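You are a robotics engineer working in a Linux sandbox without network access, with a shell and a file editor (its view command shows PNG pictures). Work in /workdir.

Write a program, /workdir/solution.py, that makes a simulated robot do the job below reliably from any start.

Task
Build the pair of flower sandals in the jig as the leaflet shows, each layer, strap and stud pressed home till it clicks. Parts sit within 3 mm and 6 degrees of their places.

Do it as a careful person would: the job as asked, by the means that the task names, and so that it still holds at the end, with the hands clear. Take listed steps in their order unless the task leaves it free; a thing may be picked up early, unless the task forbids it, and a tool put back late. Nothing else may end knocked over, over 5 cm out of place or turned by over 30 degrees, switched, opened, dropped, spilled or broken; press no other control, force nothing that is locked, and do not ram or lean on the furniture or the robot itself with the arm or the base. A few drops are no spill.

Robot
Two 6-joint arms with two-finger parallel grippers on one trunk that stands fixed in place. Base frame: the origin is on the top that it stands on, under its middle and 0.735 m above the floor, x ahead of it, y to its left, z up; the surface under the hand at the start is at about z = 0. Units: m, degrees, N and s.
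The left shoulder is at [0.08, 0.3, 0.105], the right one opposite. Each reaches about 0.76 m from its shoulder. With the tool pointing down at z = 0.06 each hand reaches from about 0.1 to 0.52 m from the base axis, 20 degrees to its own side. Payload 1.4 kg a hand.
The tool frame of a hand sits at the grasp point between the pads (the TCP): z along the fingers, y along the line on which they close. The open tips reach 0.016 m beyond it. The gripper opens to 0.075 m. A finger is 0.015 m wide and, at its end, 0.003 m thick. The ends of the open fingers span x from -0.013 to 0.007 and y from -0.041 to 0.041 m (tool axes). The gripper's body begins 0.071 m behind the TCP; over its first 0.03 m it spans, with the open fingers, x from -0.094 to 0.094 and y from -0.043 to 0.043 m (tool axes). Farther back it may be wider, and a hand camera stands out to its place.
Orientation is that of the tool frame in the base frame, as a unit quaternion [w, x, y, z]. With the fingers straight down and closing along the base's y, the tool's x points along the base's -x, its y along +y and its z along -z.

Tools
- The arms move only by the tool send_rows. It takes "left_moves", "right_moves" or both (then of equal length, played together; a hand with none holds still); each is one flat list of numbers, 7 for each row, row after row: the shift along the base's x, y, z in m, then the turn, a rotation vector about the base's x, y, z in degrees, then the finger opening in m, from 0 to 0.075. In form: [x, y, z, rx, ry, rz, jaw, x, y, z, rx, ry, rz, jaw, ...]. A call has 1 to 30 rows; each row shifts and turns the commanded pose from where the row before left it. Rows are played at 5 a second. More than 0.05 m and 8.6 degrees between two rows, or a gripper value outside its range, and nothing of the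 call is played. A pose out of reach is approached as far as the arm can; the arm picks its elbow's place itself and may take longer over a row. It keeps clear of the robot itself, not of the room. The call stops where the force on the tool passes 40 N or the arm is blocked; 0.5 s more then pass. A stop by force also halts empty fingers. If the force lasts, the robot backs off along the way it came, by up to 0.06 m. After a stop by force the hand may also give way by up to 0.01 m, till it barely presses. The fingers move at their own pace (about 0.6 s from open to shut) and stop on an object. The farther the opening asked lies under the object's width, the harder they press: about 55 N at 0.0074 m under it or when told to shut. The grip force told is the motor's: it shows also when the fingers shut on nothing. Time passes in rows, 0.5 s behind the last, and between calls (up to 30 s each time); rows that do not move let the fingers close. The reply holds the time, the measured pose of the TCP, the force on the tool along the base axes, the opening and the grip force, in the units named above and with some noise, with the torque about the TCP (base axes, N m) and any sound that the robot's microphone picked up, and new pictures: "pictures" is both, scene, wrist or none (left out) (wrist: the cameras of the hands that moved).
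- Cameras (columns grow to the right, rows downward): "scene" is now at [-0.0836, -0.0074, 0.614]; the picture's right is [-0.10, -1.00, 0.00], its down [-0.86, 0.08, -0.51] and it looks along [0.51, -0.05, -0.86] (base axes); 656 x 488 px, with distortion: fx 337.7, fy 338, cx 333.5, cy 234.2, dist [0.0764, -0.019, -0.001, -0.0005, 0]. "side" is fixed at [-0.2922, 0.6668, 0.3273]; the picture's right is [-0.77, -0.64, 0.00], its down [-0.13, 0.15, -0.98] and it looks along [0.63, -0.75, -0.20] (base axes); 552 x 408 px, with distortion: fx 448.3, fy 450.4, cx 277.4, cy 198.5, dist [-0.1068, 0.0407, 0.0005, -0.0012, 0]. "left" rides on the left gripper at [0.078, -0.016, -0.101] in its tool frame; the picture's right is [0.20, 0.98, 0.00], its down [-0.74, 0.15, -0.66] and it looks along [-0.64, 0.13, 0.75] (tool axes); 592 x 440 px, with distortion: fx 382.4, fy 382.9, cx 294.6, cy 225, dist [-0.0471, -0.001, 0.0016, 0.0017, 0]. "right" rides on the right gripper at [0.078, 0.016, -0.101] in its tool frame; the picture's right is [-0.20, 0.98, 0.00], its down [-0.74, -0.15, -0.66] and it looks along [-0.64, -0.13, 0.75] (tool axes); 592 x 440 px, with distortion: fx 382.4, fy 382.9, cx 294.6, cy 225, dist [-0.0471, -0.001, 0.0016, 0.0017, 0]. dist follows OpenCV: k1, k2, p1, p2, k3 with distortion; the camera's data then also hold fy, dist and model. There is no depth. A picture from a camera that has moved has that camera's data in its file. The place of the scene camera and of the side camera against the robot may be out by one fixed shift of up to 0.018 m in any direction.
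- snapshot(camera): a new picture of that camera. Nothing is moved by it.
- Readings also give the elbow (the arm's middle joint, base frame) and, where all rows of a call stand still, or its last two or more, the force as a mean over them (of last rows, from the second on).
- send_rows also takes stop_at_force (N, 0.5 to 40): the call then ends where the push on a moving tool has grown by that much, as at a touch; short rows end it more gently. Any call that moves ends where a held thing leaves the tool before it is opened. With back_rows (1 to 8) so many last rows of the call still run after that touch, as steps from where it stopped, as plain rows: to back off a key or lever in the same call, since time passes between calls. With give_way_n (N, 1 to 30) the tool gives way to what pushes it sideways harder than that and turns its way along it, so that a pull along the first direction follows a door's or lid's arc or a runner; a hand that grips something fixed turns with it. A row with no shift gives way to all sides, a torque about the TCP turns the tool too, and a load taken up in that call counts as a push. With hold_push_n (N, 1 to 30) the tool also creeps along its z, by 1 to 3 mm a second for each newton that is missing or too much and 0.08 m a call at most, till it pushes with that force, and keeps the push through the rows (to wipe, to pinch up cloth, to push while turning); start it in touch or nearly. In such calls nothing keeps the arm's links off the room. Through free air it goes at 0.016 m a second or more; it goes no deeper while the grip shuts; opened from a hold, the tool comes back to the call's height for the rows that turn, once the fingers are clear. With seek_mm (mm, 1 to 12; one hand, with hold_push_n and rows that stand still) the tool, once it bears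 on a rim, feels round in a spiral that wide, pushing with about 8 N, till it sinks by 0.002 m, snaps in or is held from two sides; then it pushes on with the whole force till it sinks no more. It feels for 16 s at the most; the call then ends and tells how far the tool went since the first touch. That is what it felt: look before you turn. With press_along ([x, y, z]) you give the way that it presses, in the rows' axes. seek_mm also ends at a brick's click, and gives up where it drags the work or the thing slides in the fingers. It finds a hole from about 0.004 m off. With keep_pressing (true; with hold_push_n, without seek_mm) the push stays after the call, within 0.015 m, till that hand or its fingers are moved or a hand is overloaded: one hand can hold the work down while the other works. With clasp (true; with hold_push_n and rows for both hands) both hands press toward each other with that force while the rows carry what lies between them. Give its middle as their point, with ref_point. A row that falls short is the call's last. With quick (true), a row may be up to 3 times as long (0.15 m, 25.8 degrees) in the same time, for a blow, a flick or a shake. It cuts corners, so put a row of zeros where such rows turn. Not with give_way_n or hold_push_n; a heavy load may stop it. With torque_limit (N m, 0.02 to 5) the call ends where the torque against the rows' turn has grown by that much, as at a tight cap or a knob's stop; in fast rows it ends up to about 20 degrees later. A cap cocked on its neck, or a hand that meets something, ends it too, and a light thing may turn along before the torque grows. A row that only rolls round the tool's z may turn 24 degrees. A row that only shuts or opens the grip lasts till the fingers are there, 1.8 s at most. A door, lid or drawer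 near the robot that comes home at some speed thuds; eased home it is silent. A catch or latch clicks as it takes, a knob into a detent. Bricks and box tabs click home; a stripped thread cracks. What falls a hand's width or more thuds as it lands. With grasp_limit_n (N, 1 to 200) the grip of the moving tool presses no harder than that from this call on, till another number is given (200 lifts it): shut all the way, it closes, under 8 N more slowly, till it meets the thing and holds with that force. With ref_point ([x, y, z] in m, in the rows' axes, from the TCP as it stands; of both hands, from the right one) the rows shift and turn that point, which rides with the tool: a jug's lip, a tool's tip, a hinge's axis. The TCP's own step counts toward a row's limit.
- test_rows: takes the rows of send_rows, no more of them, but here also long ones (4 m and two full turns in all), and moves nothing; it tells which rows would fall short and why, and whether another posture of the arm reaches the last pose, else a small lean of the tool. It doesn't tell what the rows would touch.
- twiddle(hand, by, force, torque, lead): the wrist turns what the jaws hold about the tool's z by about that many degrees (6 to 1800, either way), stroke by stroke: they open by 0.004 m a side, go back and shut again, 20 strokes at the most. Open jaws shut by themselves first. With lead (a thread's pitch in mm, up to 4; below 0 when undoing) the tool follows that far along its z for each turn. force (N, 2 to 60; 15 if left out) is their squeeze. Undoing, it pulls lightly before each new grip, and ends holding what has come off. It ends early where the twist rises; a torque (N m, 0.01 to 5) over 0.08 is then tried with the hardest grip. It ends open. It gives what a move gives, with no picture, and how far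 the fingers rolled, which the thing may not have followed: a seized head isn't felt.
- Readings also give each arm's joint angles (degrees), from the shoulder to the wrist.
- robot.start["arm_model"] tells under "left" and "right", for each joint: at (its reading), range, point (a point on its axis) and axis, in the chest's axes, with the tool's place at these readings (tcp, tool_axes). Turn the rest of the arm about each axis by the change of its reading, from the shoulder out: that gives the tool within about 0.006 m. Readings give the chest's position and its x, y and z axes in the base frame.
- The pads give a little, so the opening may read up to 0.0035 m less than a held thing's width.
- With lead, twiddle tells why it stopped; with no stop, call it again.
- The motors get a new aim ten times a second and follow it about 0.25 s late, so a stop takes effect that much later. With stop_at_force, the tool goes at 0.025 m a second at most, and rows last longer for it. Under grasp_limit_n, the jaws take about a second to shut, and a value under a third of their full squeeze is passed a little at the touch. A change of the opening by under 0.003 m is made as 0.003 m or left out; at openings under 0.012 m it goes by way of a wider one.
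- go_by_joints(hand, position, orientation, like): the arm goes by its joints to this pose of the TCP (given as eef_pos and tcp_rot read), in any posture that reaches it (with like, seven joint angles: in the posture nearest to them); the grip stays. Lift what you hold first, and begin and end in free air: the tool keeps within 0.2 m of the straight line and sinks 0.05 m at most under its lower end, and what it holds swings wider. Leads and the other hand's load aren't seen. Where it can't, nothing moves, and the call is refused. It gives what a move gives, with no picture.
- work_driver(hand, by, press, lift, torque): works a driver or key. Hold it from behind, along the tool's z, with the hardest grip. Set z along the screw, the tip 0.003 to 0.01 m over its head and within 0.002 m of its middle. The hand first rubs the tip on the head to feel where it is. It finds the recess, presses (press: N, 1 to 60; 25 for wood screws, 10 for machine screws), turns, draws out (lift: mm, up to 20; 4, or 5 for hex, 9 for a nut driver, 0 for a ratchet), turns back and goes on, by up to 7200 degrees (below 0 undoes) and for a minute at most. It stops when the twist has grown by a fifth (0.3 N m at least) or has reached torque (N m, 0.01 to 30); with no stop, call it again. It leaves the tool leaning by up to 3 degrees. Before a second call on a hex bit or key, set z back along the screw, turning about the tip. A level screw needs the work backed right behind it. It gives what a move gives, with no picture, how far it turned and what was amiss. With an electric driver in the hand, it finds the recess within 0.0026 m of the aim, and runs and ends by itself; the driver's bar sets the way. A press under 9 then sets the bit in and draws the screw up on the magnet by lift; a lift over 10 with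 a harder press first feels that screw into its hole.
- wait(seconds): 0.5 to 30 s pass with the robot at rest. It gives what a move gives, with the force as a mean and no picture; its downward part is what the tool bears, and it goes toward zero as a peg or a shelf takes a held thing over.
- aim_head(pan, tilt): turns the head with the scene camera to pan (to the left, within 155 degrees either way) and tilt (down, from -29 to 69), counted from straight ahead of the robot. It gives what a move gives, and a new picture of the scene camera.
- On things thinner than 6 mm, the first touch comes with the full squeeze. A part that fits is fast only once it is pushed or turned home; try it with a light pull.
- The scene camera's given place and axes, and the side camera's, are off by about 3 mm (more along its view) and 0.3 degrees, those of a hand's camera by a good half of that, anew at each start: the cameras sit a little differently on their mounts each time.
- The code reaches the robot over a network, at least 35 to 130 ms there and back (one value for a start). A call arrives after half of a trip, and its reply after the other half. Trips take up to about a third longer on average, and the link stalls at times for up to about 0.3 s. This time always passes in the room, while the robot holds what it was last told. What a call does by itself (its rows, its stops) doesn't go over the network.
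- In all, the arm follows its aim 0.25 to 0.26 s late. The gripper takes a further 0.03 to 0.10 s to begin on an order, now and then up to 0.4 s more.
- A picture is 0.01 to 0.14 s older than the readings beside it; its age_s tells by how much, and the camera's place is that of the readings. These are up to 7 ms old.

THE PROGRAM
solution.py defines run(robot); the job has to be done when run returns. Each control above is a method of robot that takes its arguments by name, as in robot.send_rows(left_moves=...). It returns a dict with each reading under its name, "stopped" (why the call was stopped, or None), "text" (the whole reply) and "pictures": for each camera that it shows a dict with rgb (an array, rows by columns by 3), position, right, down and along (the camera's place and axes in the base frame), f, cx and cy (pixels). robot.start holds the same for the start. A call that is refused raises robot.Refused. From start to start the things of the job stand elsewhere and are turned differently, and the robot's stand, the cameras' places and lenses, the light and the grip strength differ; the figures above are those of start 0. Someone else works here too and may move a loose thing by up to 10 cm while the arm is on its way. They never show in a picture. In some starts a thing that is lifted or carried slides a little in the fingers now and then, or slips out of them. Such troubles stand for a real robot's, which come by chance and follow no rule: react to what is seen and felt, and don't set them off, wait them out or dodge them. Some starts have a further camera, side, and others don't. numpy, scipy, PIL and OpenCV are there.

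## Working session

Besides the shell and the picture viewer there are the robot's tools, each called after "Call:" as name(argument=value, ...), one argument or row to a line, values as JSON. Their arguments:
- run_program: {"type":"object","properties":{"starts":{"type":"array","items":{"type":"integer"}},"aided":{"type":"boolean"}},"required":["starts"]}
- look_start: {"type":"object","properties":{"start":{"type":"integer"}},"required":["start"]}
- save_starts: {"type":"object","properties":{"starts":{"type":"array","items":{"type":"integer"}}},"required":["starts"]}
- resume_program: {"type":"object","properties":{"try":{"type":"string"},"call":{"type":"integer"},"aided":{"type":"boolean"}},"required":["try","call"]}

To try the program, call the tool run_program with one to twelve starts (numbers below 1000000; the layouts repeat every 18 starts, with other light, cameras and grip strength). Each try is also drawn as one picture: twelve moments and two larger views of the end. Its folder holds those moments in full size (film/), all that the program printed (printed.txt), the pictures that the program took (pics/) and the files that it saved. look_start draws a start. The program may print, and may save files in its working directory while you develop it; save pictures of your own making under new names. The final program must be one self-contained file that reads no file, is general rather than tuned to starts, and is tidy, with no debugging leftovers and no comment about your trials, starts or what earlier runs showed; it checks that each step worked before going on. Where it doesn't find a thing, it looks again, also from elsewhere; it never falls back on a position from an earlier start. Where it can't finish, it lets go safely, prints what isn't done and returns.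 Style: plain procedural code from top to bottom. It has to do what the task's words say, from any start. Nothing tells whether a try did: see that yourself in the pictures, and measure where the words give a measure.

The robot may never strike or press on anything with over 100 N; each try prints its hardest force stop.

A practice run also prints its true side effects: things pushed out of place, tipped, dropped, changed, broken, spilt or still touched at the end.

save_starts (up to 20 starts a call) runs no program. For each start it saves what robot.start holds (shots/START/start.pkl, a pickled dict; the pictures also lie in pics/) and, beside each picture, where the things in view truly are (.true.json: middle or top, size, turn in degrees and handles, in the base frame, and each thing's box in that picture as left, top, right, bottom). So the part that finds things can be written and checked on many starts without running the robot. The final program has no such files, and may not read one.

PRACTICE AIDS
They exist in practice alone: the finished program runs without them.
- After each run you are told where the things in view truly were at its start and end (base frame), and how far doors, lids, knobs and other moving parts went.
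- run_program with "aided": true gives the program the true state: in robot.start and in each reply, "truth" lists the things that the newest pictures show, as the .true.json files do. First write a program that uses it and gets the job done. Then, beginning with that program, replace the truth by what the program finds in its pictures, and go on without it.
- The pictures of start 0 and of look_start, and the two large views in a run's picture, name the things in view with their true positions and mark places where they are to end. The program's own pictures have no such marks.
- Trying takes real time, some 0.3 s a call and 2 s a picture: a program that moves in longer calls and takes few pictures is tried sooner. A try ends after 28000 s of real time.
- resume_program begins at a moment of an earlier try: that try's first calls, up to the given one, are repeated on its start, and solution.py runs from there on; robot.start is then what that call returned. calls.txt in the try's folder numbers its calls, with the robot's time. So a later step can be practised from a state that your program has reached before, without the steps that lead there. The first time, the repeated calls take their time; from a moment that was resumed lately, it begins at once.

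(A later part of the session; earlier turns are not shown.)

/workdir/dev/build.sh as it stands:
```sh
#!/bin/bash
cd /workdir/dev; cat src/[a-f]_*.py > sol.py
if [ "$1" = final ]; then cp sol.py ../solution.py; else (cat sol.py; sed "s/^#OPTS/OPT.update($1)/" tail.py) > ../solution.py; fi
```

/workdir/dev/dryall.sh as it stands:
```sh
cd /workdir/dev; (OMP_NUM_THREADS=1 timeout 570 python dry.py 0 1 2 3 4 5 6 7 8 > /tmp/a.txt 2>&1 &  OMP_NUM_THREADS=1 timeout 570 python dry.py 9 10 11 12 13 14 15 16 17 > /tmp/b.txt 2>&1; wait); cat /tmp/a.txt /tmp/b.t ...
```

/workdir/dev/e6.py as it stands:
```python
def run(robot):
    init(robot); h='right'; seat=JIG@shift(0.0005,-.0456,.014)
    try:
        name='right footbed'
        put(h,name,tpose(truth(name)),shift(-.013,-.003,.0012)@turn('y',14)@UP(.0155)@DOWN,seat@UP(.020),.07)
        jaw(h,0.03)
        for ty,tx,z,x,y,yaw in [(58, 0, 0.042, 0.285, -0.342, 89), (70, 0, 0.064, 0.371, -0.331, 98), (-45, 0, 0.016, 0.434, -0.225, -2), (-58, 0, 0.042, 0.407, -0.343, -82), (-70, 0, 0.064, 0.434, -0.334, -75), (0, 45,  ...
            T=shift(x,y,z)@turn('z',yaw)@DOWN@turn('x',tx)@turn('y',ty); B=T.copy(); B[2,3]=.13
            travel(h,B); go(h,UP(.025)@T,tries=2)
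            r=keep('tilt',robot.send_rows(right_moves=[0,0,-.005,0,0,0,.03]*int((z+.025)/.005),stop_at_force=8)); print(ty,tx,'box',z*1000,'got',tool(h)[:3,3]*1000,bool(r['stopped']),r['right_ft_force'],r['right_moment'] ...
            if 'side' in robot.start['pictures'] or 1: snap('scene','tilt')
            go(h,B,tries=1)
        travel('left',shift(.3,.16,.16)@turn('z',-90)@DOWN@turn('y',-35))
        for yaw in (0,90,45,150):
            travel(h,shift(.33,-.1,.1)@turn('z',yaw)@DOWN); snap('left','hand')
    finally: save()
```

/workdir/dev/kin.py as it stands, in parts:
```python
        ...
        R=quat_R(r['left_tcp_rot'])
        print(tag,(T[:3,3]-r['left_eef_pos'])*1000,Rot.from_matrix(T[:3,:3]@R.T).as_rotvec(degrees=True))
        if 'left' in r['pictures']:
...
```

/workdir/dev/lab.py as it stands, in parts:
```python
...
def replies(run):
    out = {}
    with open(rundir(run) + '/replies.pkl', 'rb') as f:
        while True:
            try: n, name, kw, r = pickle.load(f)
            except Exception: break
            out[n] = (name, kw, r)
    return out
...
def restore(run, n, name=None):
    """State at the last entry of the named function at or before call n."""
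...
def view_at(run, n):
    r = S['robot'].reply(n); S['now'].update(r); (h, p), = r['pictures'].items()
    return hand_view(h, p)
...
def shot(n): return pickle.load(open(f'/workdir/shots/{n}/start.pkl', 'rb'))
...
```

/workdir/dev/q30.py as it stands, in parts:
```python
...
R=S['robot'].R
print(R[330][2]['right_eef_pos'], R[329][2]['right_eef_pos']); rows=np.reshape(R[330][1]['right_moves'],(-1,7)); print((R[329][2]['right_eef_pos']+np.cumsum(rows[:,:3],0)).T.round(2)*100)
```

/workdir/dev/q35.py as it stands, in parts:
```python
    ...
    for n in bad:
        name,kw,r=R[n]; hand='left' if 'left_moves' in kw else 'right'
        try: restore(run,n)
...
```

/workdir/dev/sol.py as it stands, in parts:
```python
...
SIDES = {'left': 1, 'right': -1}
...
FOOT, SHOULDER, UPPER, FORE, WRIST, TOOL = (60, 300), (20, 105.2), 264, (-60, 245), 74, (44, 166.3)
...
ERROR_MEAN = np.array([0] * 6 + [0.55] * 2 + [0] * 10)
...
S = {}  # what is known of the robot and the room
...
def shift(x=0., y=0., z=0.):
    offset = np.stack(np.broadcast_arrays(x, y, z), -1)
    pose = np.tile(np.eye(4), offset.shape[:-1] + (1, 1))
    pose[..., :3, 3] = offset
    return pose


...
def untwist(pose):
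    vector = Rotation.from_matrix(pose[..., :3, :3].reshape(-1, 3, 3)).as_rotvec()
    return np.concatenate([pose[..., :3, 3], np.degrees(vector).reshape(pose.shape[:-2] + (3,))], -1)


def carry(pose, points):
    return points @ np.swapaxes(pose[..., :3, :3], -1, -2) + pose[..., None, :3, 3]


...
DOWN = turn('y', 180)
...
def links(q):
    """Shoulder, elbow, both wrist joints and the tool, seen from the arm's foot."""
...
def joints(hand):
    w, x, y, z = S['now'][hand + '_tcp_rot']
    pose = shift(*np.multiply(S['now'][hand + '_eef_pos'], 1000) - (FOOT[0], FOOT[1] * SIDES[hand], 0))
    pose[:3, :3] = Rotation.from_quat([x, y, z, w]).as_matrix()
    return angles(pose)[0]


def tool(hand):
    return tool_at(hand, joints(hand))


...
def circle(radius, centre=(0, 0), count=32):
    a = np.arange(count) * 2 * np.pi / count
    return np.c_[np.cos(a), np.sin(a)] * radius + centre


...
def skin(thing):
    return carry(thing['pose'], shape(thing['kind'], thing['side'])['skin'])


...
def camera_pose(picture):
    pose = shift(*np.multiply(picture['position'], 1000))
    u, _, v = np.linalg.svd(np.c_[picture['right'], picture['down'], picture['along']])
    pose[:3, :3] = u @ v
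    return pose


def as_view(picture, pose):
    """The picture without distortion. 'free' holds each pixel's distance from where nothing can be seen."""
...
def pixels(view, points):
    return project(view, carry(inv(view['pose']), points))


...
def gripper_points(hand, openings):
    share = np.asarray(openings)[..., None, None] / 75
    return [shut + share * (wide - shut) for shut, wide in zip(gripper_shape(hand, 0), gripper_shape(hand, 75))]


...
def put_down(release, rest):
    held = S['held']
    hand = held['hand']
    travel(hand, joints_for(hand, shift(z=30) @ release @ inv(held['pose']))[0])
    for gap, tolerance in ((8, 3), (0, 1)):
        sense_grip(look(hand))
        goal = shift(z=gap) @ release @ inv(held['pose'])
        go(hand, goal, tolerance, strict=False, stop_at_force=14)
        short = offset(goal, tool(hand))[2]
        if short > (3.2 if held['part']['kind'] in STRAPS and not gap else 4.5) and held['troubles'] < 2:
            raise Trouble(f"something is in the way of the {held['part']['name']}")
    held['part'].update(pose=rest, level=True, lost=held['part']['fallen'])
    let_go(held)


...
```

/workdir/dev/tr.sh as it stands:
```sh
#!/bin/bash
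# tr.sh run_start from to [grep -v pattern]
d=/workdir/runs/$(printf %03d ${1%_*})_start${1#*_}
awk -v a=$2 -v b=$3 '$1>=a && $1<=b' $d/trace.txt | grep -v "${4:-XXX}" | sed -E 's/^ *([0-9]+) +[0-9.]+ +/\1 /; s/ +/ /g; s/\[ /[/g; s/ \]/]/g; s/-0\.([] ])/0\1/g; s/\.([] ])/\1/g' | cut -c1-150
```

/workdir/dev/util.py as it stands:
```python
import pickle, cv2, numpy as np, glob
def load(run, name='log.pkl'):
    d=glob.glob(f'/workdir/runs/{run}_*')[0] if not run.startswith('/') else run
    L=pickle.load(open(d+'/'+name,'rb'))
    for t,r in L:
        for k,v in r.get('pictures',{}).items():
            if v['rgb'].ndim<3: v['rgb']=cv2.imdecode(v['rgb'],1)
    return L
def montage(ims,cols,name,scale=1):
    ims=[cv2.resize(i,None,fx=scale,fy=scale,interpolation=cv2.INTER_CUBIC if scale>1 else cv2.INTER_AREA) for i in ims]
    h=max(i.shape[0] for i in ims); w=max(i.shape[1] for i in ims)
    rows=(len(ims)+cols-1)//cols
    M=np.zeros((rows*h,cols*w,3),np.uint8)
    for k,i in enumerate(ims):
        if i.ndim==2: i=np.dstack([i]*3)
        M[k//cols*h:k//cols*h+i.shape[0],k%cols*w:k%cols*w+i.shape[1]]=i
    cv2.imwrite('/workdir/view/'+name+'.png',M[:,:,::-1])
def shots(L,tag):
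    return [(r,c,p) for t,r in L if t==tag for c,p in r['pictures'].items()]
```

```bash
cd /workdir/dev && python - <<'E'
from lab import *
R=replies('27_43')
for n in list(range(397,403))+list(range(405,411))+[414,415,416]:
    nm,kw,r=R[n]; m=np.array(kw['left_moves']).reshape(-1,7)
    print(n,len(m),np.round(m[:,:3].sum(0)*1000,1),kw.get('stop_at_force'),np.array(r['left_eef_pos'])*1000,r['left_ft_force'],r['clock'],bool(r['stopped']))
print(R[399][2]['text'][:700])
R=replies('27_45')
for n in range(302,311):
    nm,kw,r=R[n]; m=np.array(kw['right_moves']).reshape(-1,7)
    print(n,len(m),np.round(m[:,:3].sum(0)*1000,1),m[-1,-1],np.array(r['right_eef_pos'])*1000,r['right_ft_force'],r['right_grip_width'],r['clock'],bool(r['stopped']))
E
bash tr.sh 27_45 296 350 "guess\|fit " | head -50
```

```text
397 3 [  1.4  -0.5 -24. ] 14 [305.9 296.9  29.7] [-0.9, -0.3, 0.0] 724.0 False
398 1 [0. 0. 0.] None [305.9 296.9  29.7] [-0.6, 0.4, -0.1] 724.9 False
399 2 [-0.3 -0.7 -8. ] 14 [305.7 296.4  27.1] [1.4, -1.8, 0.0] 726.2 True
400 2 [-0.1 -0.2 -5.4] 14 [305.2 296.8  27. ] [-1.0, -1.6, 0.8] 727.3 True
401 2 [ 0.4 -0.6 -5.3] 14 [305.2 297.   27.1] [0.9, -0.6, 0.6] 728.4 True
402 3 [-2.2 -7.4 23.9] None [304.5 290.1  50.8] [-0.5, -0.2, -0.9] 729.6 False
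405 3 [  1.9   0.3 -21.6] 14 [269.  137.9  30.9] [-1.0, 1.2, 1.2] 734.6 False
406 1 [0. 0. 0.] None [268.9 137.9  31. ] [-0.6, -0.4, 0.9] 735.4 False
407 2 [-0.4  0.1 -8. ] 14 [269.  137.7  29.2] [-1.8, 0.5, 2.3] 736.8 True
408 2 [-0.5  0.3 -6.2] 14 [269.  137.9  29.2] [-0.6, 0.4, 0.6] 737.9 True
409 2 [-0.5  0.1 -6.2] 14 [269.  138.2  29.3] [-0.9, 1.3, 1.0] 739.0 True
410 3 [-6.5 -4.1 23.9] None [263.8 134.   52.4] [-0.7, -0.3, -0.8] 740.3 False
414 3 [  2.    0.7 -23.3] 14 [285.6 177.2  25.7] [-0.3, 0.6, 1.2] 752.7 False
415 1 [0. 0. 0.] None [285.6 177.2  25.7] [0.3, 0.6, 1.1] 753.5 False
416 2 [ 0.7  0.7 -7.5] 14 [286.6 177.6  18.3] [-0.6, 0.0, 1.6] 754.7 False
clock: 726.2
left_eef_pos: [0.3057, 0.2964, 0.0271]
left_tcp_rot: [-0.208, 0.77, 0.543, 0.261]
left_ft_force: [1.4, -1.8, 0.0]
left_moment: [0.04, 0.03, 0.0]
left_grip_width: 0.0541
left_finger_force: 35.3
left_joint angles: [33.6, 11.1, 0.0, 132.9, 49.6, 126.8, -71.4]
left_elbow: [0.119, 0.261, 0.3639]
right_eef_pos: [0.2848, -0.2973, 0.464]
right_tcp_rot: [0.597, 0.0, 0.802, 0.001]
right_ft_force: [-0.1, -0.4, 0.1]
right_moment: [0.01, -0.01, 0.03]
right_grip_width: 0.0667
right_finger_force: 0.0
right_joint angles: [1.9, -25.3, 0.0, 62.4, 69.5, 91.7, 0.6]
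right_elbow: [-0.033, -0.303, 0.344]
left joints allow a turn about the tool's z of: [40.0, -200.0]
chest position: [0.0001, 0.0001, 0.
302 3 [ -6.5  -1.8 -18.7] 0.067 [ 200.2 -303.9   43.4] [0.1, 0.9, 0.5] 0.0673 593.2 False
303 1 [0. 0. 0.] 0.067 [ 200.2 -303.9   43.4] [-0.5, -0.4, 0.1] 0.0673 594.1 False
304 2 [ -2.4   0.1 -11.3] 0.067 [ 198.  -304.1   32.4] [0.2, -0.5, 0.7] 0.0673 595.2 False
305 2 [-1.   0.2 -3.2] 0.067 [ 197.  -303.9   29.1] [0.1, 0.1, 0.2] 0.0673 596.2 False
306 3 [0. 0. 0.] 0.0 [ 192.7 -303.2   33.1] [0.8, -0.2, -0.3] 0.0496 597.4 True
307 4 [ 0.2 -0.1 32. ] 0.0 [ 194.8 -303.3   63.7] [-1.2, -0.1, -1.2] 0.0496 598.9 False
308 1 [0. 0. 0.] 0.0 [ 194.8 -303.2   63.7] [-0.5, 0.4, -1.7] 0.0496 599.7 False
309 21 [137.   26.9 -15.2] 0.0 [ 330.4 -276.7   49. ] [-0.8, -1.7, 0.0] 0.0496 604.8 False
310 1 [0. 0. 0.] 0.0 [ 330.4 -276.7   49.1] [-1.6, -0.2, 0.2] 0.0496 605.6 False
296 inspect True clicked True truth [305 6 39] yaw 0.0 tilt 0 z [0.035, 0.042] | mine [293.7 15.8 35]
296 fit_part right footbed
296 plan right footbed right grip [-6.4 -3 17 0 28 0] seating True 0.9s
296 pick right footbed right grip [-6.4 -3 17 0 28 0] seating True
297 fingers 67 -> 67.3 0.1
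298 travel left [0 -25 62 70 0 0] 0.1s
299 travel right [2.3 11.1 118.5 78.2 1.9 -2.9] 0.2s
300 go [0.1 -0.1 0.7 -0.1 -0.2 -0.2] z 63.0 F [-1.6 1 0.3]
301 located [-99.3 -261.8 13 -0.1 0.1 7.1] truth [207 -300 16] yaw 7.0 tilt 0 z [0.012, 0.019] | mine [195.7 -291.8 12]
302 go [0.5 0.3 -0.5 0.2 -0.3 -0.2] z 43.6 F [0.1 0.9 0.5]
303 located [-99.6 -261.7 12.8 0 0.1 7.1] truth [207 -300 16] yaw 7.0 tilt 0 z [0.012, 0.019] | mine [195.4 -291.7 12]
304 go [-0.2 0.3 -0.3 0.3 0.1 0.2] z 32.8 F [0.2 -0.5 0.7]
305 go [0 0 0.1 -0.2 0.2 0.1] z 29.9 F [0.1 0.1 0.2]
306 !! stopped in row 1 (right hand): the force on the tool passed its limit at 40 N (the readings are from after the stop); the commanded pose is now
306 fingers 0 -> 49.6 37.0
307 go [-1.9 0 1.4 0 0.5 0] z 65.7 F [-1.2 -0.1 -1.2]
308 deliver
308 put_down [23.6 -230.9 0.8 0 0 109.9] [23.6 -230.9 0 0 0 109.9]
309 travel right [30.2 9.9 122.5 55.2 28.7 -71.2] 0.1s
311 go [-0.5 0.3 -0.5 0 0.1 0.2] z 27.4 F [0 0.7 0.3]
315 go [-1.3 1 -2.1 0.5 0.3 -0.4] z 19.5 F [-0.7 11.5 15]
316 fingers 67 -> 66.8 0.0
317 go [1.3 -1.4 4.5 -1 -0.5 0] z 51.2 F [-1 -0.6 -1.1]
317 plan right footbed right grip [-13.5 -3 17 0 0 0] seating True 1.5s
317 pick right footbed right grip [-13.5 -3 17 0 0 0] seating True
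317 fingers 67 -> 66.8 0.0
318 travel right [12.7 1.3 120.2 58.2 -0.3 -95.8] 0.1s
319 go [-0.5 0.2 0.2 0.2 -0.2 0.1] z 52.0 F [-1 0.1 -0.8]
320 located [25.9 -230.9 0.4 -0.1 0.1 110.6] truth [330 -268 4] yaw 111.0 tilt 0 z [0.0, 0.007] | mine [320.9 -260.9 0]
321 go [-0.2 -0.2 -0.5 -0.3 0.1 0] z 31.4 F [-1.3 0 0.2]
322 located [25.9 -230.5 0.4 -0.2 0.1 110.7] truth [330 -268 4] yaw 111.0 tilt 0 z [0.0, 0.007] | mine [320.9 -260.5 0]
323 go [0.1 0.4 0.8 -0.3 -0.1 0.1] z 20.4 F [0 0.2 1.6]
326 go [-0.3 0 -0.3 0.2 -0.2 -0.1] z 17.4 F [-0.6 -0.4 -0.3]
327 fingers 0 -> 50.8 31.9
328 go [0.3 0.1 -0.1 0.1 -0.1 0] z 49.4 F [0.2 0.3 -1]
329 deliver
329 seat [0 0 0 0 0 0]
329 insert [0 0 0 0 0 0]
330 travel right [37.6 16.4 95.2 67.8 -0.7 40.6] 0.1s
331 go [-0.6 -0.3 -1.3 0.1 0.2 -0.1] z 72.6 F [0.6 -0.2 0.4]
332 aim [-1.7 0.4 -21.4 -1.2 -0.3 -0.7] slip [0.9 0 -0.5 1.6 0.4 1.2]
335 go [0 0.5 0.8 0.2 -0.1 0.2] z 62.6 F [0.3 1.3 0]
336 aim [0.6 -0.4 -8.9 0.4 -0.1 0.1] slip [0.9 0 -0.6 1.5 0.5 1.2]
337 go [0.2 0.1 0.1 0 -0.1 0.1] z 61.3 F [-0.4 0.4 -0.7]
338 go [-0.1 0.5 -0.7 0 -0.1 0.2] z 60.1 F [0.3 0.6 0.1]
339 go [0.2 -0.2 -0.4 -0.1 0 0.1] z 58.8 F [-0.3 0.1 -0.4]
340 go [0.2 0 -0.1 -0.1 0 -0.3] z 57.3 F [-0.4 -0.8 0.3]
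341 push 5 [-14.5 -48.1 53.6] F [1 0.8 3.1] w 50.5
342 push 10 [-14.5 -48.4 52.9] F [2.2 1.2 11.5] w 50.5
343 !! None snap 
```

```bash
cd /workdir/dev && python - <<'E'
from lab import *
restore('27_43',401,'put_down')
print('stands',[ (s.min(0),s.max(0)) for s in S['stands']], S['base'][:3,3])
R=S['robot'].R
ims=[]
for n in (401,409,416):
    S['now'].update(R[n][2]); T=tool('left')
    tips,body=gripper_points('left',54); P=carry(T,body); k=np.argsort(P[:,2])[:9]
    print(n,untwist(T@DOWN)); print(P[k].round(0).tolist()); print('tips',carry(T,tips)[:,2].min(), 'part', skin(dict(S['held']['part'],pose=T@S['held']['pose']))[:,2].min())
    print('as read', carry(S['base']@shift(FOOT[0],FOOT[1])@links(joints('left'))[-1],body)[:,2].min())
for n in (398,406,415):
    ims.append(view_at('27_43',n)['rgb'].clip(0,255).astype(np.uint8))
montage(ims,3,'a',0.8)
print(S['errors']['left'])
E
```

```text
stands [(array([ -86.9, -281.9,   12. ]), array([  28.1, -231.5,   12. ])), (array([-86.1, 244.8,  12. ]), array([ 28.5, 294.3,  12. ]))] [-307.5   40.     0. ]
401 [  -4.6  335.9   24.3   34.9   26.7 -104.7]
[[8.0, 202.0, 10.0], [-5.0, 206.0, 11.0], [-18.0, 211.0, 11.0], [-31.0, 215.0, 11.0], [-44.0, 220.0, 11.0], [-57.0, 224.0, 12.0], [-70.0, 229.0, 12.0], [-83.0, 233.0, 12.0], [-96.0, 237.0, 13.0]]
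tips 8.86658918708875 part 4.538853614535151
as read 9.079753189165238
409 [ -42.9  176.2   25.5   48.2   14.  -139.4]
[[-176.0, 154.0, 12.0], [-168.0, 143.0, 12.0], [-160.0, 131.0, 12.0], [-153.0, 120.0, 12.0], [-145.0, 108.0, 12.0], [-138.0, 97.0, 12.0], [-130.0, 85.0, 12.0], [-122.0, 74.0, 12.0], [-115.0, 62.0, 12.0]]
tips 10.484586874054193 part 6.585935822115449
as read 13.015310595627078
416 [-19.2 219.7  19.8 -24.9  31.8  74.4]
[[62.0, 327.0, 7.0], [48.0, 330.0, 7.0], [35.0, 333.0, 7.0], [21.0, 336.0, 7.0], [8.0, 340.0, 7.0], [-5.0, 343.0, 8.0], [-19.0, 346.0, 8.0], [-32.0, 349.0, 8.0], [-46.0, 352.0, 8.0]]
tips 4.725933457159453 part 0.6036137575807619
as read 3.2714343134185757
[ 0.3  0.4  0.2 -2.1  1.1  0.6  0.2  0.3 -4.4  2.3  1.5  0.3 -0.6 -0.2 -0.3 -0.  -0.1 -0.1]
```

View /workdir/view/a.png

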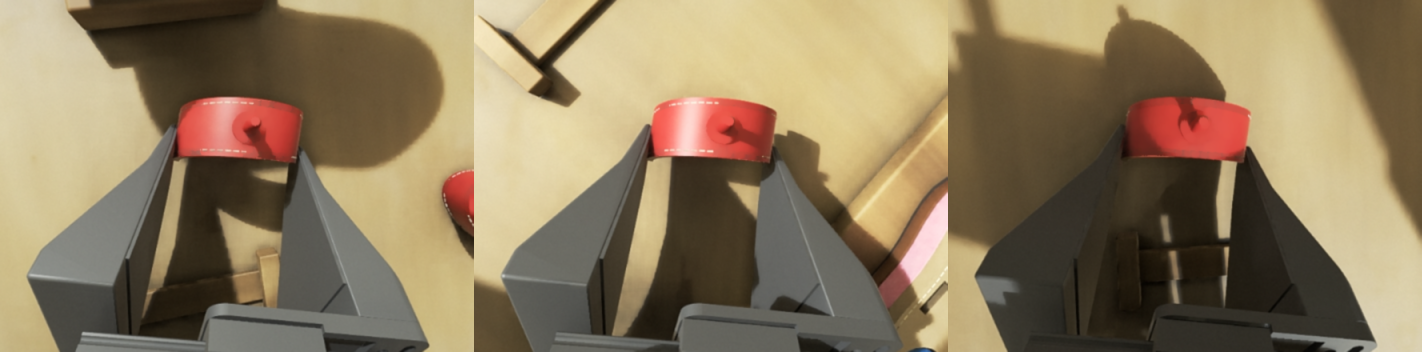

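```bash
cd /workdir/dev && python - <<'E'
from lab import *
restore('27_43',401,'put_down')
print([(p['name'],p['pose'][:3,3].round().tolist()) for p in S['parts'] if not p['home']])
st=shot(0); S['now']=dict(st); S['base']=np.eye(4); S['errors']={h:ERROR_MEAN*0 for h in SIDES}
ims=[]
for cam in ('side','scene'):
    p=st['pictures'][cam]; v=as_view(p,camera_pose(p))
    for h in SIDES:
        T=tool(h); P=carry(T,np.vstack(gripper_points(h,75))); uv=pixels(v,P); c=uv.mean(0).astype(int); s=4; w=75
        im=cv2.resize((255*(v['rgb']/255).clip(0,1)**0.6).astype(np.uint8),None,fx=s,fy=s,interpolation=cv2.INTER_CUBIC)
        for u in (uv+0.5)*s: cv2.circle(im,tuple(u.astype(int).tolist()),2,(0,255,0),-1)
        im=np.pad(im,((w*s,w*s),(w*s,w*s),(0,0)))
        ims.append(im[c[1]*s:(c[1]+2*w)*s,c[0]*s:(c[0]+2*w)*s])
montage(ims,2,'a',1)
E
```

```text
[('left toe strap', [-92.0, 204.0, 12.0]), ('right toe strap', [282.0, -345.0, 12.0]), ('left instep strap', [147.0, 280.0, 11.0]), ('right instep strap', [-32.0, -386.0, 11.0]), ('left flower', [220.0, 269.0, -0.0]), ('right flower', [189.0, -308.0, -0.0]), ('left stud', [147.0, 59.0, 0.0]), ('right stud', [176.0, -8.0, 0.0])]
```

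View /workdir/view/a.png

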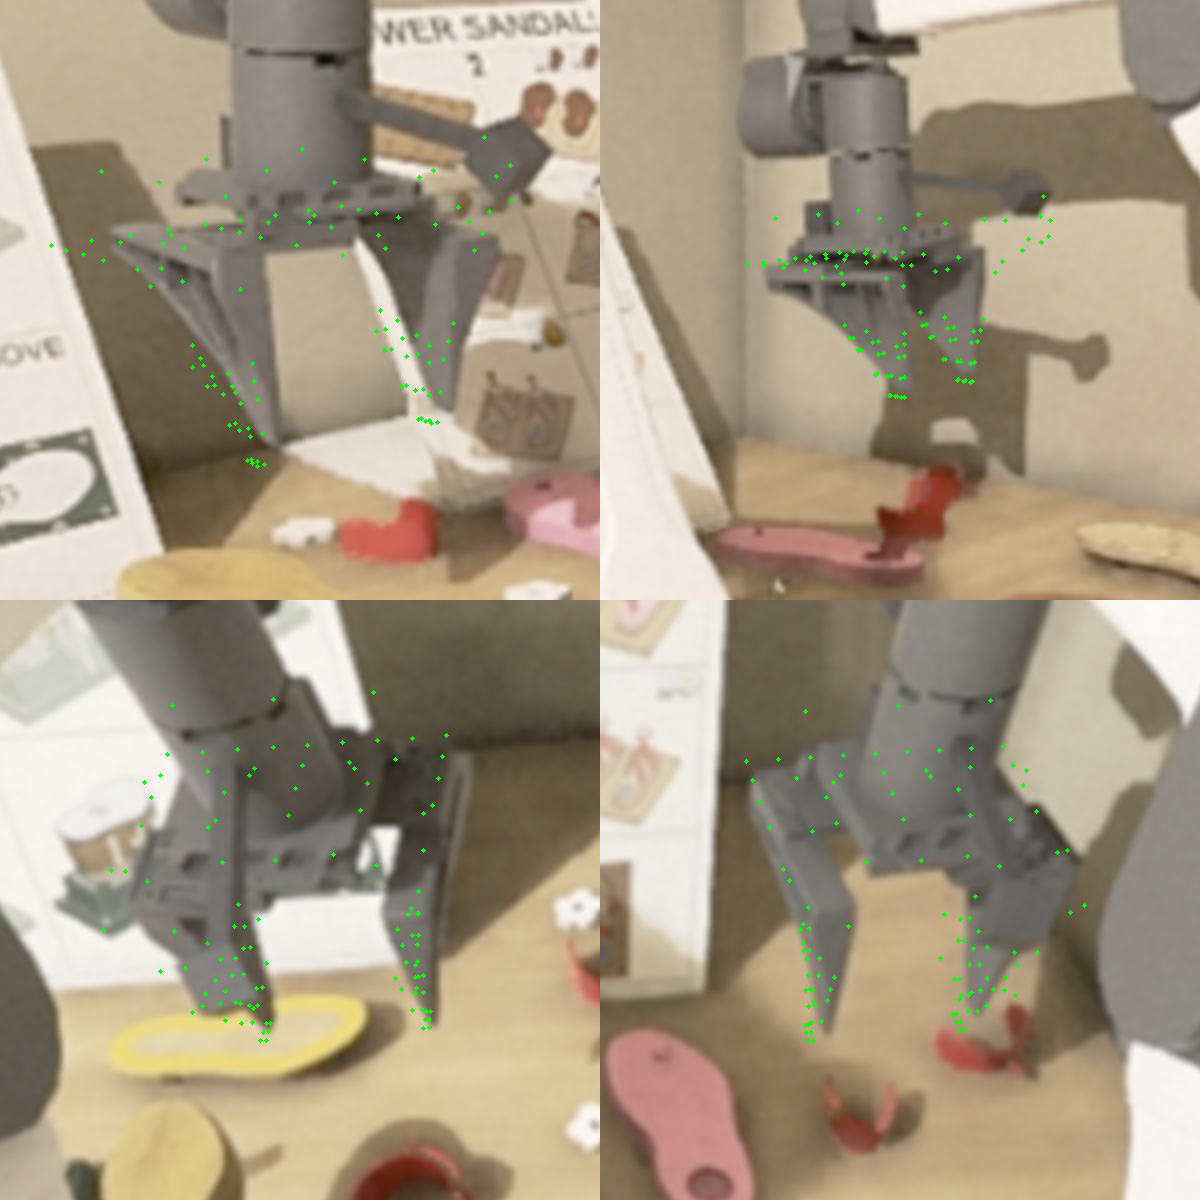

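```bash
cd /workdir/dev && ./build.sh && timeout 570 bash dryall.sh 2>&1 | tail -30 | cut -c1-200
```

```text
  1 0 calls 446 pics 167 clock 812 picks 22 cpu 59
  1 1 calls 459 pics 173 clock 815 picks 24 cpu 61
  1 2 calls 495 pics 193 clock 883 picks 27 cpu 65
  1   unseen right instep strap
  1 3 calls 400 pics 154 clock 717 picks 20 cpu 47
  1 4 calls 435 pics 167 clock 770 picks 22 cpu 50
  1 5 calls 483 pics 181 clock 873 picks 25 cpu 62
  1 6 calls 453 pics 171 clock 810 picks 23 cpu 54
  1 7 calls 469 pics 174 clock 848 picks 24 cpu 59
  1 8 calls 446 pics 170 clock 795 picks 23 cpu 45
  1 9 calls 456 pics 172 clock 845 picks 23 cpu 60
  1 10 calls 462 pics 174 clock 818 picks 24 cpu 55
  1 11 calls 450 pics 177 clock 798 picks 24 cpu 53
  1 12 calls 453 pics 172 clock 815 picks 23 cpu 61
  1 13 calls 458 pics 172 clock 843 picks 23 cpu 59
  1 14 calls 438 pics 164 clock 786 picks 22 cpu 51
  1 15 calls 465 pics 178 clock 832 picks 24 cpu 60
  1 16 calls 452 pics 169 clock 818 picks 23 cpu 56
  1 17 calls 468 pics 175 clock 855 picks 24 cpu 58
```

```bash
cd /workdir/dev && cp -r src src_030 && ./build.sh "drops={k: 0.3 for k in KINDS}" && grep -n "^OPT.update" ../solution.py; df -h /workdir | tail -1
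```

```text
2003:OPT.update(drops={k: 0.3 for k in KINDS})
/dev/vda        252G  3.4G   78G   5% /
```

Call:
run_program(
  starts=[46,47,48,49,50,51],
  aided=true,
)

```text
start 46: the program ran to its end; ended at 2050 s after 1078 calls; force stops 0; side effects: pressed on wally- with the arm or base; picture: runs/030_start46/film.png
truly, at the start (base frame, m): left tread sole middle [0.162, 0.118, 0.007], turned -132.0 degrees; heel cushion middle [0.48, -0.079, 0.007], turned -158.0 degrees; strap flower middle [0.569, 0.275, 0.003], turned -142.0 degrees; right tread sole middle [0.221, -0.154, 0.007], turned 0.0 degrees; heel cushion middle [0.281, 0.149, 0.007], turned 29.0 degrees; strap flower middle [0.451, 0.11, 0.003], turned 144.0 degrees; left midsole middle [0.444, 0.19, 0.009], turned 178.0 degrees; left footbed middle [0.238, 0.288, 0.016], turned 17.0 degrees; left toe strap middle [0.423, 0.289, 0.011], turned 38.0 degrees; left instep strap middle [0.393, 0.368, 0.011], turned -16.0 degrees; flower stud middle [0.182, -0.015, 0.006], turned 167.0 degrees; right midsole middle [0.465, -0.16, 0.009], turned 0.0 degrees; right footbed middle [0.318, -0.247, 0.016], turned 1.0 degrees; right toe strap middle [0.548, -0.259, 0.011], turned 163.0 degrees; right instep strap middle [0.43, -0.323, 0.011], turned 163.0 degrees; flower stud middle [0.456, 0.043, 0.006], turned -134.0 degrees
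truly, at the end (base frame, m): left tread sole middle [0.304, 0.055, 0.021], turned 0.0 degrees; heel cushion middle [0.259, -0.037, 0.036], turned -61.0 degrees; strap flower middle [0.334, -0.035, 0.075], turned 145.0 degrees; right tread sole middle [0.306, -0.036, 0.021], turned 0.0 degrees; heel cushion middle [0.256, 0.056, 0.036], turned 15.0 degrees; strap flower middle [0.332, 0.055, 0.075], turned 144.0 degrees; left midsole middle [0.304, 0.055, 0.031], turned -1.0 degrees; left footbed middle [0.304, 0.055, 0.039], turned -1.0 degrees; left toe strap middle [0.332, 0.055, 0.06], turned -1.0 degrees; left instep strap middle [0.289, 0.058, 0.059], turned -1.0 degrees; flower stud middle [0.334, -0.036, 0.084], turned 65.0 degrees; right midsole middle [0.306, -0.036, 0.031], turned 0.0 degrees; right footbed middle [0.306, -0.036, 0.039], turned 1.0 degrees; right toe strap middle [0.334, -0.036, 0.06], turned 1.0 degrees; right instep strap middle [0.291, -0.039, 0.059], turned 1.0 degrees; flower stud middle [0.332, 0.055, 0.084], turned 135.0 degrees
the right arm did not get there: stopped in row 13 (right hand): the arm was blocked (forearm on something outside); the commanded pose is now the measured one
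drop left tread
drop right tread
drop left midsole
drop right cushion
drop right footbed
drop left toe strap
something is in the way of the right toe strap
drop left instep strap
the left instep strap needs another grasp
the left instep strap does not click
drop left flower
Both sandals are built.

start 47: the program ran to its end; ended at 1698 s after 1000 calls; force stops 0; side effects: none; picture: runs/030_start47/film.png
truly, at the start (base frame, m): left tread sole middle [0.25, -0.158, 0.007], turned 1.0 degrees; heel cushion middle [0.463, -0.321, 0.007], turned -30.0 degrees; strap flower middle [0.458, 0.006, 0.003], turned 73.0 degrees; right tread sole middle [0.281, -0.495, 0.007], turned -159.0 degrees; heel cushion middle [0.613, -0.633, 0.007], turned 155.0 degrees; strap flower middle [0.438, -0.372, 0.003], turned -92.0 degrees; left midsole middle [0.465, -0.17, 0.009], turned 0.0 degrees; left footbed middle [0.285, -0.07, 0.016], turned 0.0 degrees; left toe strap middle [0.466, -0.082, 0.011], turned -20.0 degrees; left instep strap middle [0.104, -0.008, 0.011], turned -100.0 degrees; flower stud middle [0.367, 0.031, 0.006], turned 57.0 degrees; right midsole middle [0.437, -0.481, 0.009], turned -92.0 degrees; right footbed middle [0.25, -0.627, 0.016], turned -9.0 degrees; right toe strap middle [0.449, -0.613, 0.011], turned -90.0 degrees; right instep strap middle [0.337, -0.727, 0.011], turned -172.0 degrees; flower stud middle [0.35, -0.165, 0.006], turned -10.0 degrees
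truly, at the end (base frame, m): left tread sole middle [0.305, -0.294, 0.021], turned 0.0 degrees; heel cushion middle [0.256, -0.294, 0.036], turned -177.0 degrees; strap flower middle [0.332, -0.294, 0.075], turned 71.0 degrees; right tread sole middle [0.304, -0.386, 0.021], turned 0.0 degrees; heel cushion middle [0.256, -0.386, 0.036], turned -179.0 degrees; strap flower middle [0.332, -0.386, 0.075], turned 145.0 degrees; left midsole middle [0.305, -0.294, 0.031], turned 0.0 degrees; left footbed middle [0.305, -0.294, 0.039], turned -1.0 degrees; left toe strap middle [0.332, -0.295, 0.06], turned -1.0 degrees; left instep strap middle [0.289, -0.292, 0.059], turned -1.0 degrees; flower stud middle [0.332, -0.386, 0.084], turned -59.0 degrees; right midsole middle [0.304, -0.386, 0.031], turned 0.0 degrees; right footbed middle [0.304, -0.386, 0.039], turned 0.0 degrees; right toe strap middle [0.332, -0.386, 0.06], turned 0.0 degrees; right instep strap middle [0.289, -0.389, 0.059], turned -1.0 degrees; flower stud middle [0.332, -0.295, 0.084], turned 120.0 degrees
drop left tread
drop right toe strap
drop left instep strap
drop right flower
the right stud is not where it was
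Both sandals are built.

start 48: the program ran to its end; ended at 2354 s after 1161 calls; force stops 0; side effects: none; picture: runs/030_start48/film.png
truly, at the start (base frame, m): left tread sole middle [0.285, 0.03, 0.007], turned 0.0 degrees; heel cushion middle [0.485, -0.039, 0.007], turned 76.0 degrees; strap flower middle [0.46, -0.204, 0.003], turned -92.0 degrees; right tread sole middle [0.279, -0.31, 0.007], turned 0.0 degrees; heel cushion middle [0.478, -0.119, 0.007], turned -19.0 degrees; strap flower middle [0.133, -0.05, 0.003], turned -67.0 degrees; left midsole middle [0.458, 0.042, 0.009], turned 2.0 degrees; left footbed middle [0.331, 0.145, 0.016], turned 0.0 degrees; left toe strap middle [0.481, 0.14, 0.011], turned 2.0 degrees; left instep strap middle [0.378, 0.224, 0.011], turned -11.0 degrees; flower stud middle [0.442, 0.2, 0.006], turned 38.0 degrees; right midsole middle [0.455, -0.306, 0.009], turned -1.0 degrees; right footbed middle [0.188, -0.422, 0.016], turned -4.0 degrees; right toe strap middle [0.635, -0.437, 0.011], turned 120.0 degrees; right instep strap middle [0.388, -0.537, 0.011], turned 111.0 degrees; flower stud middle [0.457, -0.367, 0.006], turned 108.0 degrees
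truly, at the end (base frame, m): left tread sole middle [0.306, -0.094, 0.021], turned 1.0 degrees; heel cushion middle [0.257, -0.186, 0.036], turned 125.0 degrees; strap flower middle [0.334, -0.186, 0.075], turned 73.0 degrees; right tread sole middle [0.306, -0.186, 0.021], turned 0.0 degrees; heel cushion middle [0.257, -0.095, 0.036], turned -153.0 degrees; strap flower middle [0.334, -0.094, 0.075], turned 143.0 degrees; left midsole middle [0.306, -0.094, 0.031], turned 0.0 degrees; left footbed middle [0.306, -0.094, 0.039], turned 0.0 degrees; left toe strap middle [0.333, -0.094, 0.06], turned 0.0 degrees; left instep strap middle [0.29, -0.091, 0.059], turned 0.0 degrees; flower stud middle [0.333, -0.094, 0.084], turned -83.0 degrees; right midsole middle [0.306, -0.186, 0.031], turned 0.0 degrees; right footbed middle [0.306, -0.186, 0.039], turned 0.0 degrees; right toe strap middle [0.334, -0.186, 0.06], turned 0.0 degrees; right instep strap middle [0.291, -0.189, 0.059], turned 1.0 degrees; flower stud middle [0.334, -0.186, 0.084], turned -76.0 degrees
drop left tread
drop right tread
drop left midsole
the right midsole is not where it was
drop right cushion
drop right footbed
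drop left toe strap
the left toe strap slipped out of the fingers
the right toe strap is not where it was
drop left instep strap
the left instep strap does not click
drop left flower
Both sandals are built.

start 49: the program ran to its end; ended at 2210 s after 1140 calls; force stops 0; side effects: none; picture: runs/030_start49/film.png
truly, at the start (base frame, m): left tread sole middle [0.282, 0.122, 0.007], turned -4.0 degrees; heel cushion middle [0.489, 0.026, 0.007], turned -62.0 degrees; strap flower middle [0.454, -0.079, 0.003], turned 101.0 degrees; right tread sole middle [0.281, -0.209, 0.007], turned 2.0 degrees; heel cushion middle [0.171, 0.03, 0.007], turned -117.0 degrees; strap flower middle [0.466, -0.42, 0.003], turned 72.0 degrees; left midsole middle [0.465, 0.13, 0.009], turned 0.0 degrees; left footbed middle [0.28, 0.261, 0.016], turned -4.0 degrees; left toe strap middle [0.572, 0.245, 0.011], turned 25.0 degrees; left instep strap middle [0.475, 0.205, 0.011], turned -45.0 degrees; flower stud middle [0.492, 0.066, 0.006], turned -105.0 degrees; right midsole middle [0.461, -0.207, 0.009], turned -3.0 degrees; right footbed middle [0.313, -0.337, 0.016], turned -28.0 degrees; right toe strap middle [0.556, -0.322, 0.011], turned -122.0 degrees; right instep strap middle [0.447, -0.29, 0.011], turned -98.0 degrees; flower stud middle [0.498, -0.373, 0.006], turned -52.0 degrees
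truly, at the end (base frame, m): left tread sole middle [0.306, 0.007, 0.021], turned -1.0 degrees; heel cushion middle [0.258, -0.087, 0.036], turned -126.0 degrees; strap flower middle [0.333, -0.087, 0.075], turned -72.0 degrees; right tread sole middle [0.305, -0.087, 0.021], turned -1.0 degrees; heel cushion middle [0.259, 0.008, 0.036], turned -115.0 degrees; strap flower middle [0.334, 0.007, 0.075], turned -140.0 degrees; left midsole middle [0.306, 0.007, 0.031], turned -1.0 degrees; left footbed middle [0.306, 0.007, 0.039], turned -1.0 degrees; left toe strap middle [0.334, 0.006, 0.06], turned -1.0 degrees; left instep strap middle [0.291, 0.01, 0.059], turned -1.0 degrees; flower stud middle [0.337, -0.045, 0.021], turned 152.0 degrees; right midsole middle [0.305, -0.087, 0.031], turned 0.0 degrees; right footbed middle [0.305, -0.087, 0.039], turned 0.0 degrees; right toe strap middle [0.333, -0.087, 0.06], turned -1.0 degrees; right instep strap middle [0.29, -0.089, 0.059], turned -1.0 degrees; flower stud middle [0.498, -0.373, 0.006], turned -52.0 degrees
drop left tread
drop right midsole
drop left footbed
the left footbed needs another grasp
drop right footbed
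the left instep strap is not where it was
drop left stud
the left stud does not sit right
the left stud can be neither grasped nor pushed clear
the left stud can be neither grasped nor pushed clear
the left stud can be neither grasped nor pushed clear
the left stud can be neither grasped nor pushed clear
the left stud is not where it was
the left stud can be neither grasped nor pushed clear
giving up
Not done: left stud, right stud

start 50: the program ran to its end; ended at 1601 s after 922 calls; force stops 0; side effects: none; picture: runs/030_start50/film.png
truly, at the start (base frame, m): left tread sole middle [0.168, 0.067, 0.007], turned -137.0 degrees; heel cushion middle [0.2, 0.338, 0.007], turned 174.0 degrees; strap flower middle [0.459, -0.128, 0.003], turned 136.0 degrees; right tread sole middle [0.196, -0.169, 0.007], turned -33.0 degrees; heel cushion middle [0.468, -0.276, 0.007], turned -85.0 degrees; strap flower middle [0.564, -0.343, 0.003], turned 80.0 degrees; left midsole middle [0.43, 0.113, 0.009], turned -5.0 degrees; left footbed middle [0.239, 0.233, 0.016], turned 3.0 degrees; left toe strap middle [0.436, 0.23, 0.011], turned 176.0 degrees; left instep strap middle [0.569, 0.223, 0.011], turned -120.0 degrees; flower stud middle [0.45, -0.011, 0.006], turned 170.0 degrees; right midsole middle [0.444, -0.203, 0.009], turned 0.0 degrees; right footbed middle [0.212, -0.327, 0.016], turned 24.0 degrees; right toe strap middle [0.49, -0.364, 0.011], turned -156.0 degrees; right instep strap middle [0.412, -0.384, 0.011], turned 36.0 degrees; flower stud middle [0.327, -0.165, 0.006], turned 59.0 degrees
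truly, at the end (base frame, m): left tread sole middle [0.306, 0.007, 0.021], turned 0.0 degrees; heel cushion middle [0.258, 0.008, 0.036], turned -100.0 degrees; strap flower middle [0.333, -0.085, 0.075], turned 144.0 degrees; right tread sole middle [0.306, -0.086, 0.021], turned 1.0 degrees; heel cushion middle [0.257, -0.087, 0.036], turned 22.0 degrees; strap flower middle [0.333, 0.007, 0.075], turned 143.0 degrees; left midsole middle [0.306, 0.007, 0.031], turned -1.0 degrees; left footbed middle [0.306, 0.007, 0.039], turned -1.0 degrees; left toe strap middle [0.333, 0.006, 0.06], turned -1.0 degrees; left instep strap middle [0.29, 0.01, 0.059], turned -1.0 degrees; flower stud middle [0.333, 0.006, 0.084], turned 153.0 degrees; right midsole middle [0.306, -0.086, 0.031], turned 0.0 degrees; right footbed middle [0.306, -0.086, 0.039], turned 1.0 degrees; right toe strap middle [0.334, -0.085, 0.06], turned 0.0 degrees; right instep strap middle [0.291, -0.088, 0.059], turned 2.0 degrees; flower stud middle [0.334, -0.085, 0.084], turned 43.0 degrees
drop left tread
the right midsole is not where it was
drop right midsole
drop right cushion
drop right footbed
drop left instep strap
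Both sandals are built.

start 51: the program ran to its end; ended at 1576 s after 866 calls; force stops 0; side effects: none; picture: runs/030_start51/film.png
truly, at the start (base frame, m): left tread sole middle [0.162, -0.006, 0.007], turned -179.0 degrees; heel cushion middle [0.492, 0.181, 0.007], turned -15.0 degrees; strap flower middle [0.49, -0.073, 0.003], turned -91.0 degrees; right tread sole middle [0.241, -0.323, 0.007], turned -2.0 degrees; heel cushion middle [0.149, -0.133, 0.007], turned 77.0 degrees; strap flower middle [0.448, -0.509, 0.003], turned -11.0 degrees; left midsole middle [0.433, 0.051, 0.009], turned 8.0 degrees; left footbed middle [0.172, 0.151, 0.016], turned -15.0 degrees; left toe strap middle [0.41, 0.199, 0.011], turned 174.0 degrees; left instep strap middle [0.548, 0.177, 0.011], turned 76.0 degrees; flower stud middle [0.417, 0.129, 0.006], turned 0.0 degrees; right midsole middle [0.436, -0.323, 0.009], turned 10.0 degrees; right footbed middle [0.267, -0.454, 0.016], turned -7.0 degrees; right toe strap middle [0.434, -0.228, 0.011], turned 39.0 degrees; right instep strap middle [0.56, -0.428, 0.011], turned 179.0 degrees; flower stud middle [0.532, -0.487, 0.006], turned 135.0 degrees
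truly, at the end (base frame, m): left tread sole middle [0.306, -0.094, 0.021], turned -1.0 degrees; heel cushion middle [0.257, -0.094, 0.036], turned 89.0 degrees; strap flower middle [0.332, -0.095, 0.075], turned 143.0 degrees; right tread sole middle [0.306, -0.184, 0.021], turned 0.0 degrees; heel cushion middle [0.258, -0.184, 0.036], turned 67.0 degrees; strap flower middle [0.334, -0.185, 0.075], turned 73.0 degrees; left midsole middle [0.306, -0.094, 0.031], turned -1.0 degrees; left footbed middle [0.306, -0.094, 0.039], turned -1.0 degrees; left toe strap middle [0.333, -0.095, 0.06], turned -2.0 degrees; left instep strap middle [0.29, -0.091, 0.059], turned -3.0 degrees; flower stud middle [0.333, -0.095, 0.084], turned -107.0 degrees; right midsole middle [0.306, -0.184, 0.031], turned 0.0 degrees; right footbed middle [0.306, -0.184, 0.039], turned 0.0 degrees; right toe strap middle [0.333, -0.185, 0.06], turned 0.0 degrees; right instep strap middle [0.29, -0.187, 0.059], turned 0.0 degrees; flower stud middle [0.333, -0.185, 0.084], turned 135.0 degrees
drop left midsole
drop left flower
drop right flower
drop left stud
Both sandals are built.
```

```bash
cd /workdir/dev && ls ../runs/030_start46 && bash tr.sh 30_46 0 90 | grep -v "fit " | head -60
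```

```text
calls.txt
film
film.png
index.pkl
pics
printed.txt
replies.pkl
solution.py
start.pkl
states.pkl
trace.txt
2 find_jig
3 base [-307.5 -20 0]
3 take_stock
3 calibrate left
4 travel left [-48.1 -1.4 101.5 69.9 2.2 73.1] 0.1s
6 travel left [-5.1 -1.3 118.3 66.8 55.6 -37] 0.1s
8 travel left [-61.9 -9.9 104.9 65.9 -12.9 -91.2] 0.1s
10 travel left [-82.2 -15.5 132.8 40.5 -45.3 77.6] 0.1s
13 travel left [-25.6 -23.8 143.4 20 31.6 -84.3] 0.1s
16 travel left [-80.7 15.7 97 77.5 -43.1 27.5] 0.1s
17 errors [-0.1 0.2 0.3 -2.2 -0.3 -0.2 0.6 0.5 -3.7 10.5 -0.4 0.2 -0.9 0 0 0 0 0.2]
17 calibrate right
18 travel left [0 -25 62 70 0 0] 0.1s
19 travel right [52.6 13.2 80.5 72.6 -9.2 68.1] 0.2s
21 travel right [82.4 15.1 99.1 76.4 46.1 -20.6] 0.1s
23 travel right [11.8 3.6 116 53 -53.9 35.6] 0.1s
25 travel right [40.4 -5.3 105.5 57.6 -7.6 -100.9] 0.1s
27 travel right [51.2 -27.2 135 29.1 -1.3 91.7] 0.1s
30 travel right [78.2 -10.2 129.2 41.9 44.2 -74.7] 0.1s
31 errors [-0.2 0.7 -0.1 -2.8 -1 -1.3 0.5 0.5 -8.1 7.1 1.8 -0.2 -0.8 -0.3 0.3 0 0.1 0.1]
31 survey array(1010, 3)
32 travel right [-1.1 26.3 71.4 70 5.1 39.1] 0.1s
34 travel right [1.7 28.6 71 74.5 4.1 63] 0.1s
36 travel right [6.4 13.6 101.4 38.2 -40.4 89.2] 0.1s
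38 travel right [-7.2 16.9 99.6 28.6 -26.6 84.8] 0.1s
40 travel right [20.8 -28.5 121.3 68.6 10.8 89] 0.1s
42 travel right [52.2 -8 107 75.5 0.1 83.8] 0.1s
44 travel right [61.9 15.1 87.8 63.2 -27.7 58.4] 0.1s
46 travel right [75.7 21.1 81.5 64.7 -13.8 67.1] 0.1s
48 travel right [61.1 49.4 44.1 62.2 -34.6 51.9] 0.1s
50 !! stopped in row 13 (right hand): the arm was blocked (forearm on something outside); the commanded pose is now the measured one None 
50 TROUBLE travel the right arm did not get there: stopped in row 13 (right hand): the arm was blocked (forearm on something outside); the commanded p
51 travel right [0 -25 62 70 0 0] 0.1s
52 travel left [-45.1 14.9 87.3 71.3 -21 54] 0.2s
54 travel left [-53.7 16.5 85.5 76.1 24.3 -28.6] 0.1s
56 travel left [-61.2 12.4 91.3 60.8 35.4 -47.4] 0.1s
58 travel left [-56.4 53.7 43.1 52.1 49.3 -93] 0.1s
60 travel left [-50.3 19 74.5 76.7 9.3 -99.6] 0.1s
62 travel left [-0.2 -18.4 129.4 46.1 -3.5 -103.2] 0.1s
64 travel left [10.6 13.9 104.3 31.4 32 -73.8] 0.1s
66 travel left [11.6 19 77.7 72.7 21.5 -93.2] 0.1s
68 travel left [17.7 -42.3 132.6 67.3 -4.8 -60] 0.1s
69 identify 17.7s
69 left tread [-144.5 109.9 0 0 0 -133.2]
69 right tread [-84.3 -163.6 0 0 0 0.1]
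69 left midsole [140.2 180.6 0 0 0 177.8]
69 right midsole [160.3 -169.4 0 0 0 0.4]
69 left cushion LOST
69 right cushion LOST
69 left footbed [-67.7 276.5 12 0 0 16.7]
69 right footbed [12.8 -258.2 12 0 0 0.6]
69 left toe strap LOST
69 right toe strap LOST
69 left instep strap LOST
69 right instep strap LOST
69 left flower LOST
69 right flower LOST
69 left stud LOST
69 right stud LOST
69 errors [-0.1 0.5 0.2 -2.4 -0.4 -0.2 0.5 0.3 -5 11.5 1 0.3 -0.7 0 0.2 0.3 0 0.1] 7.2s
```

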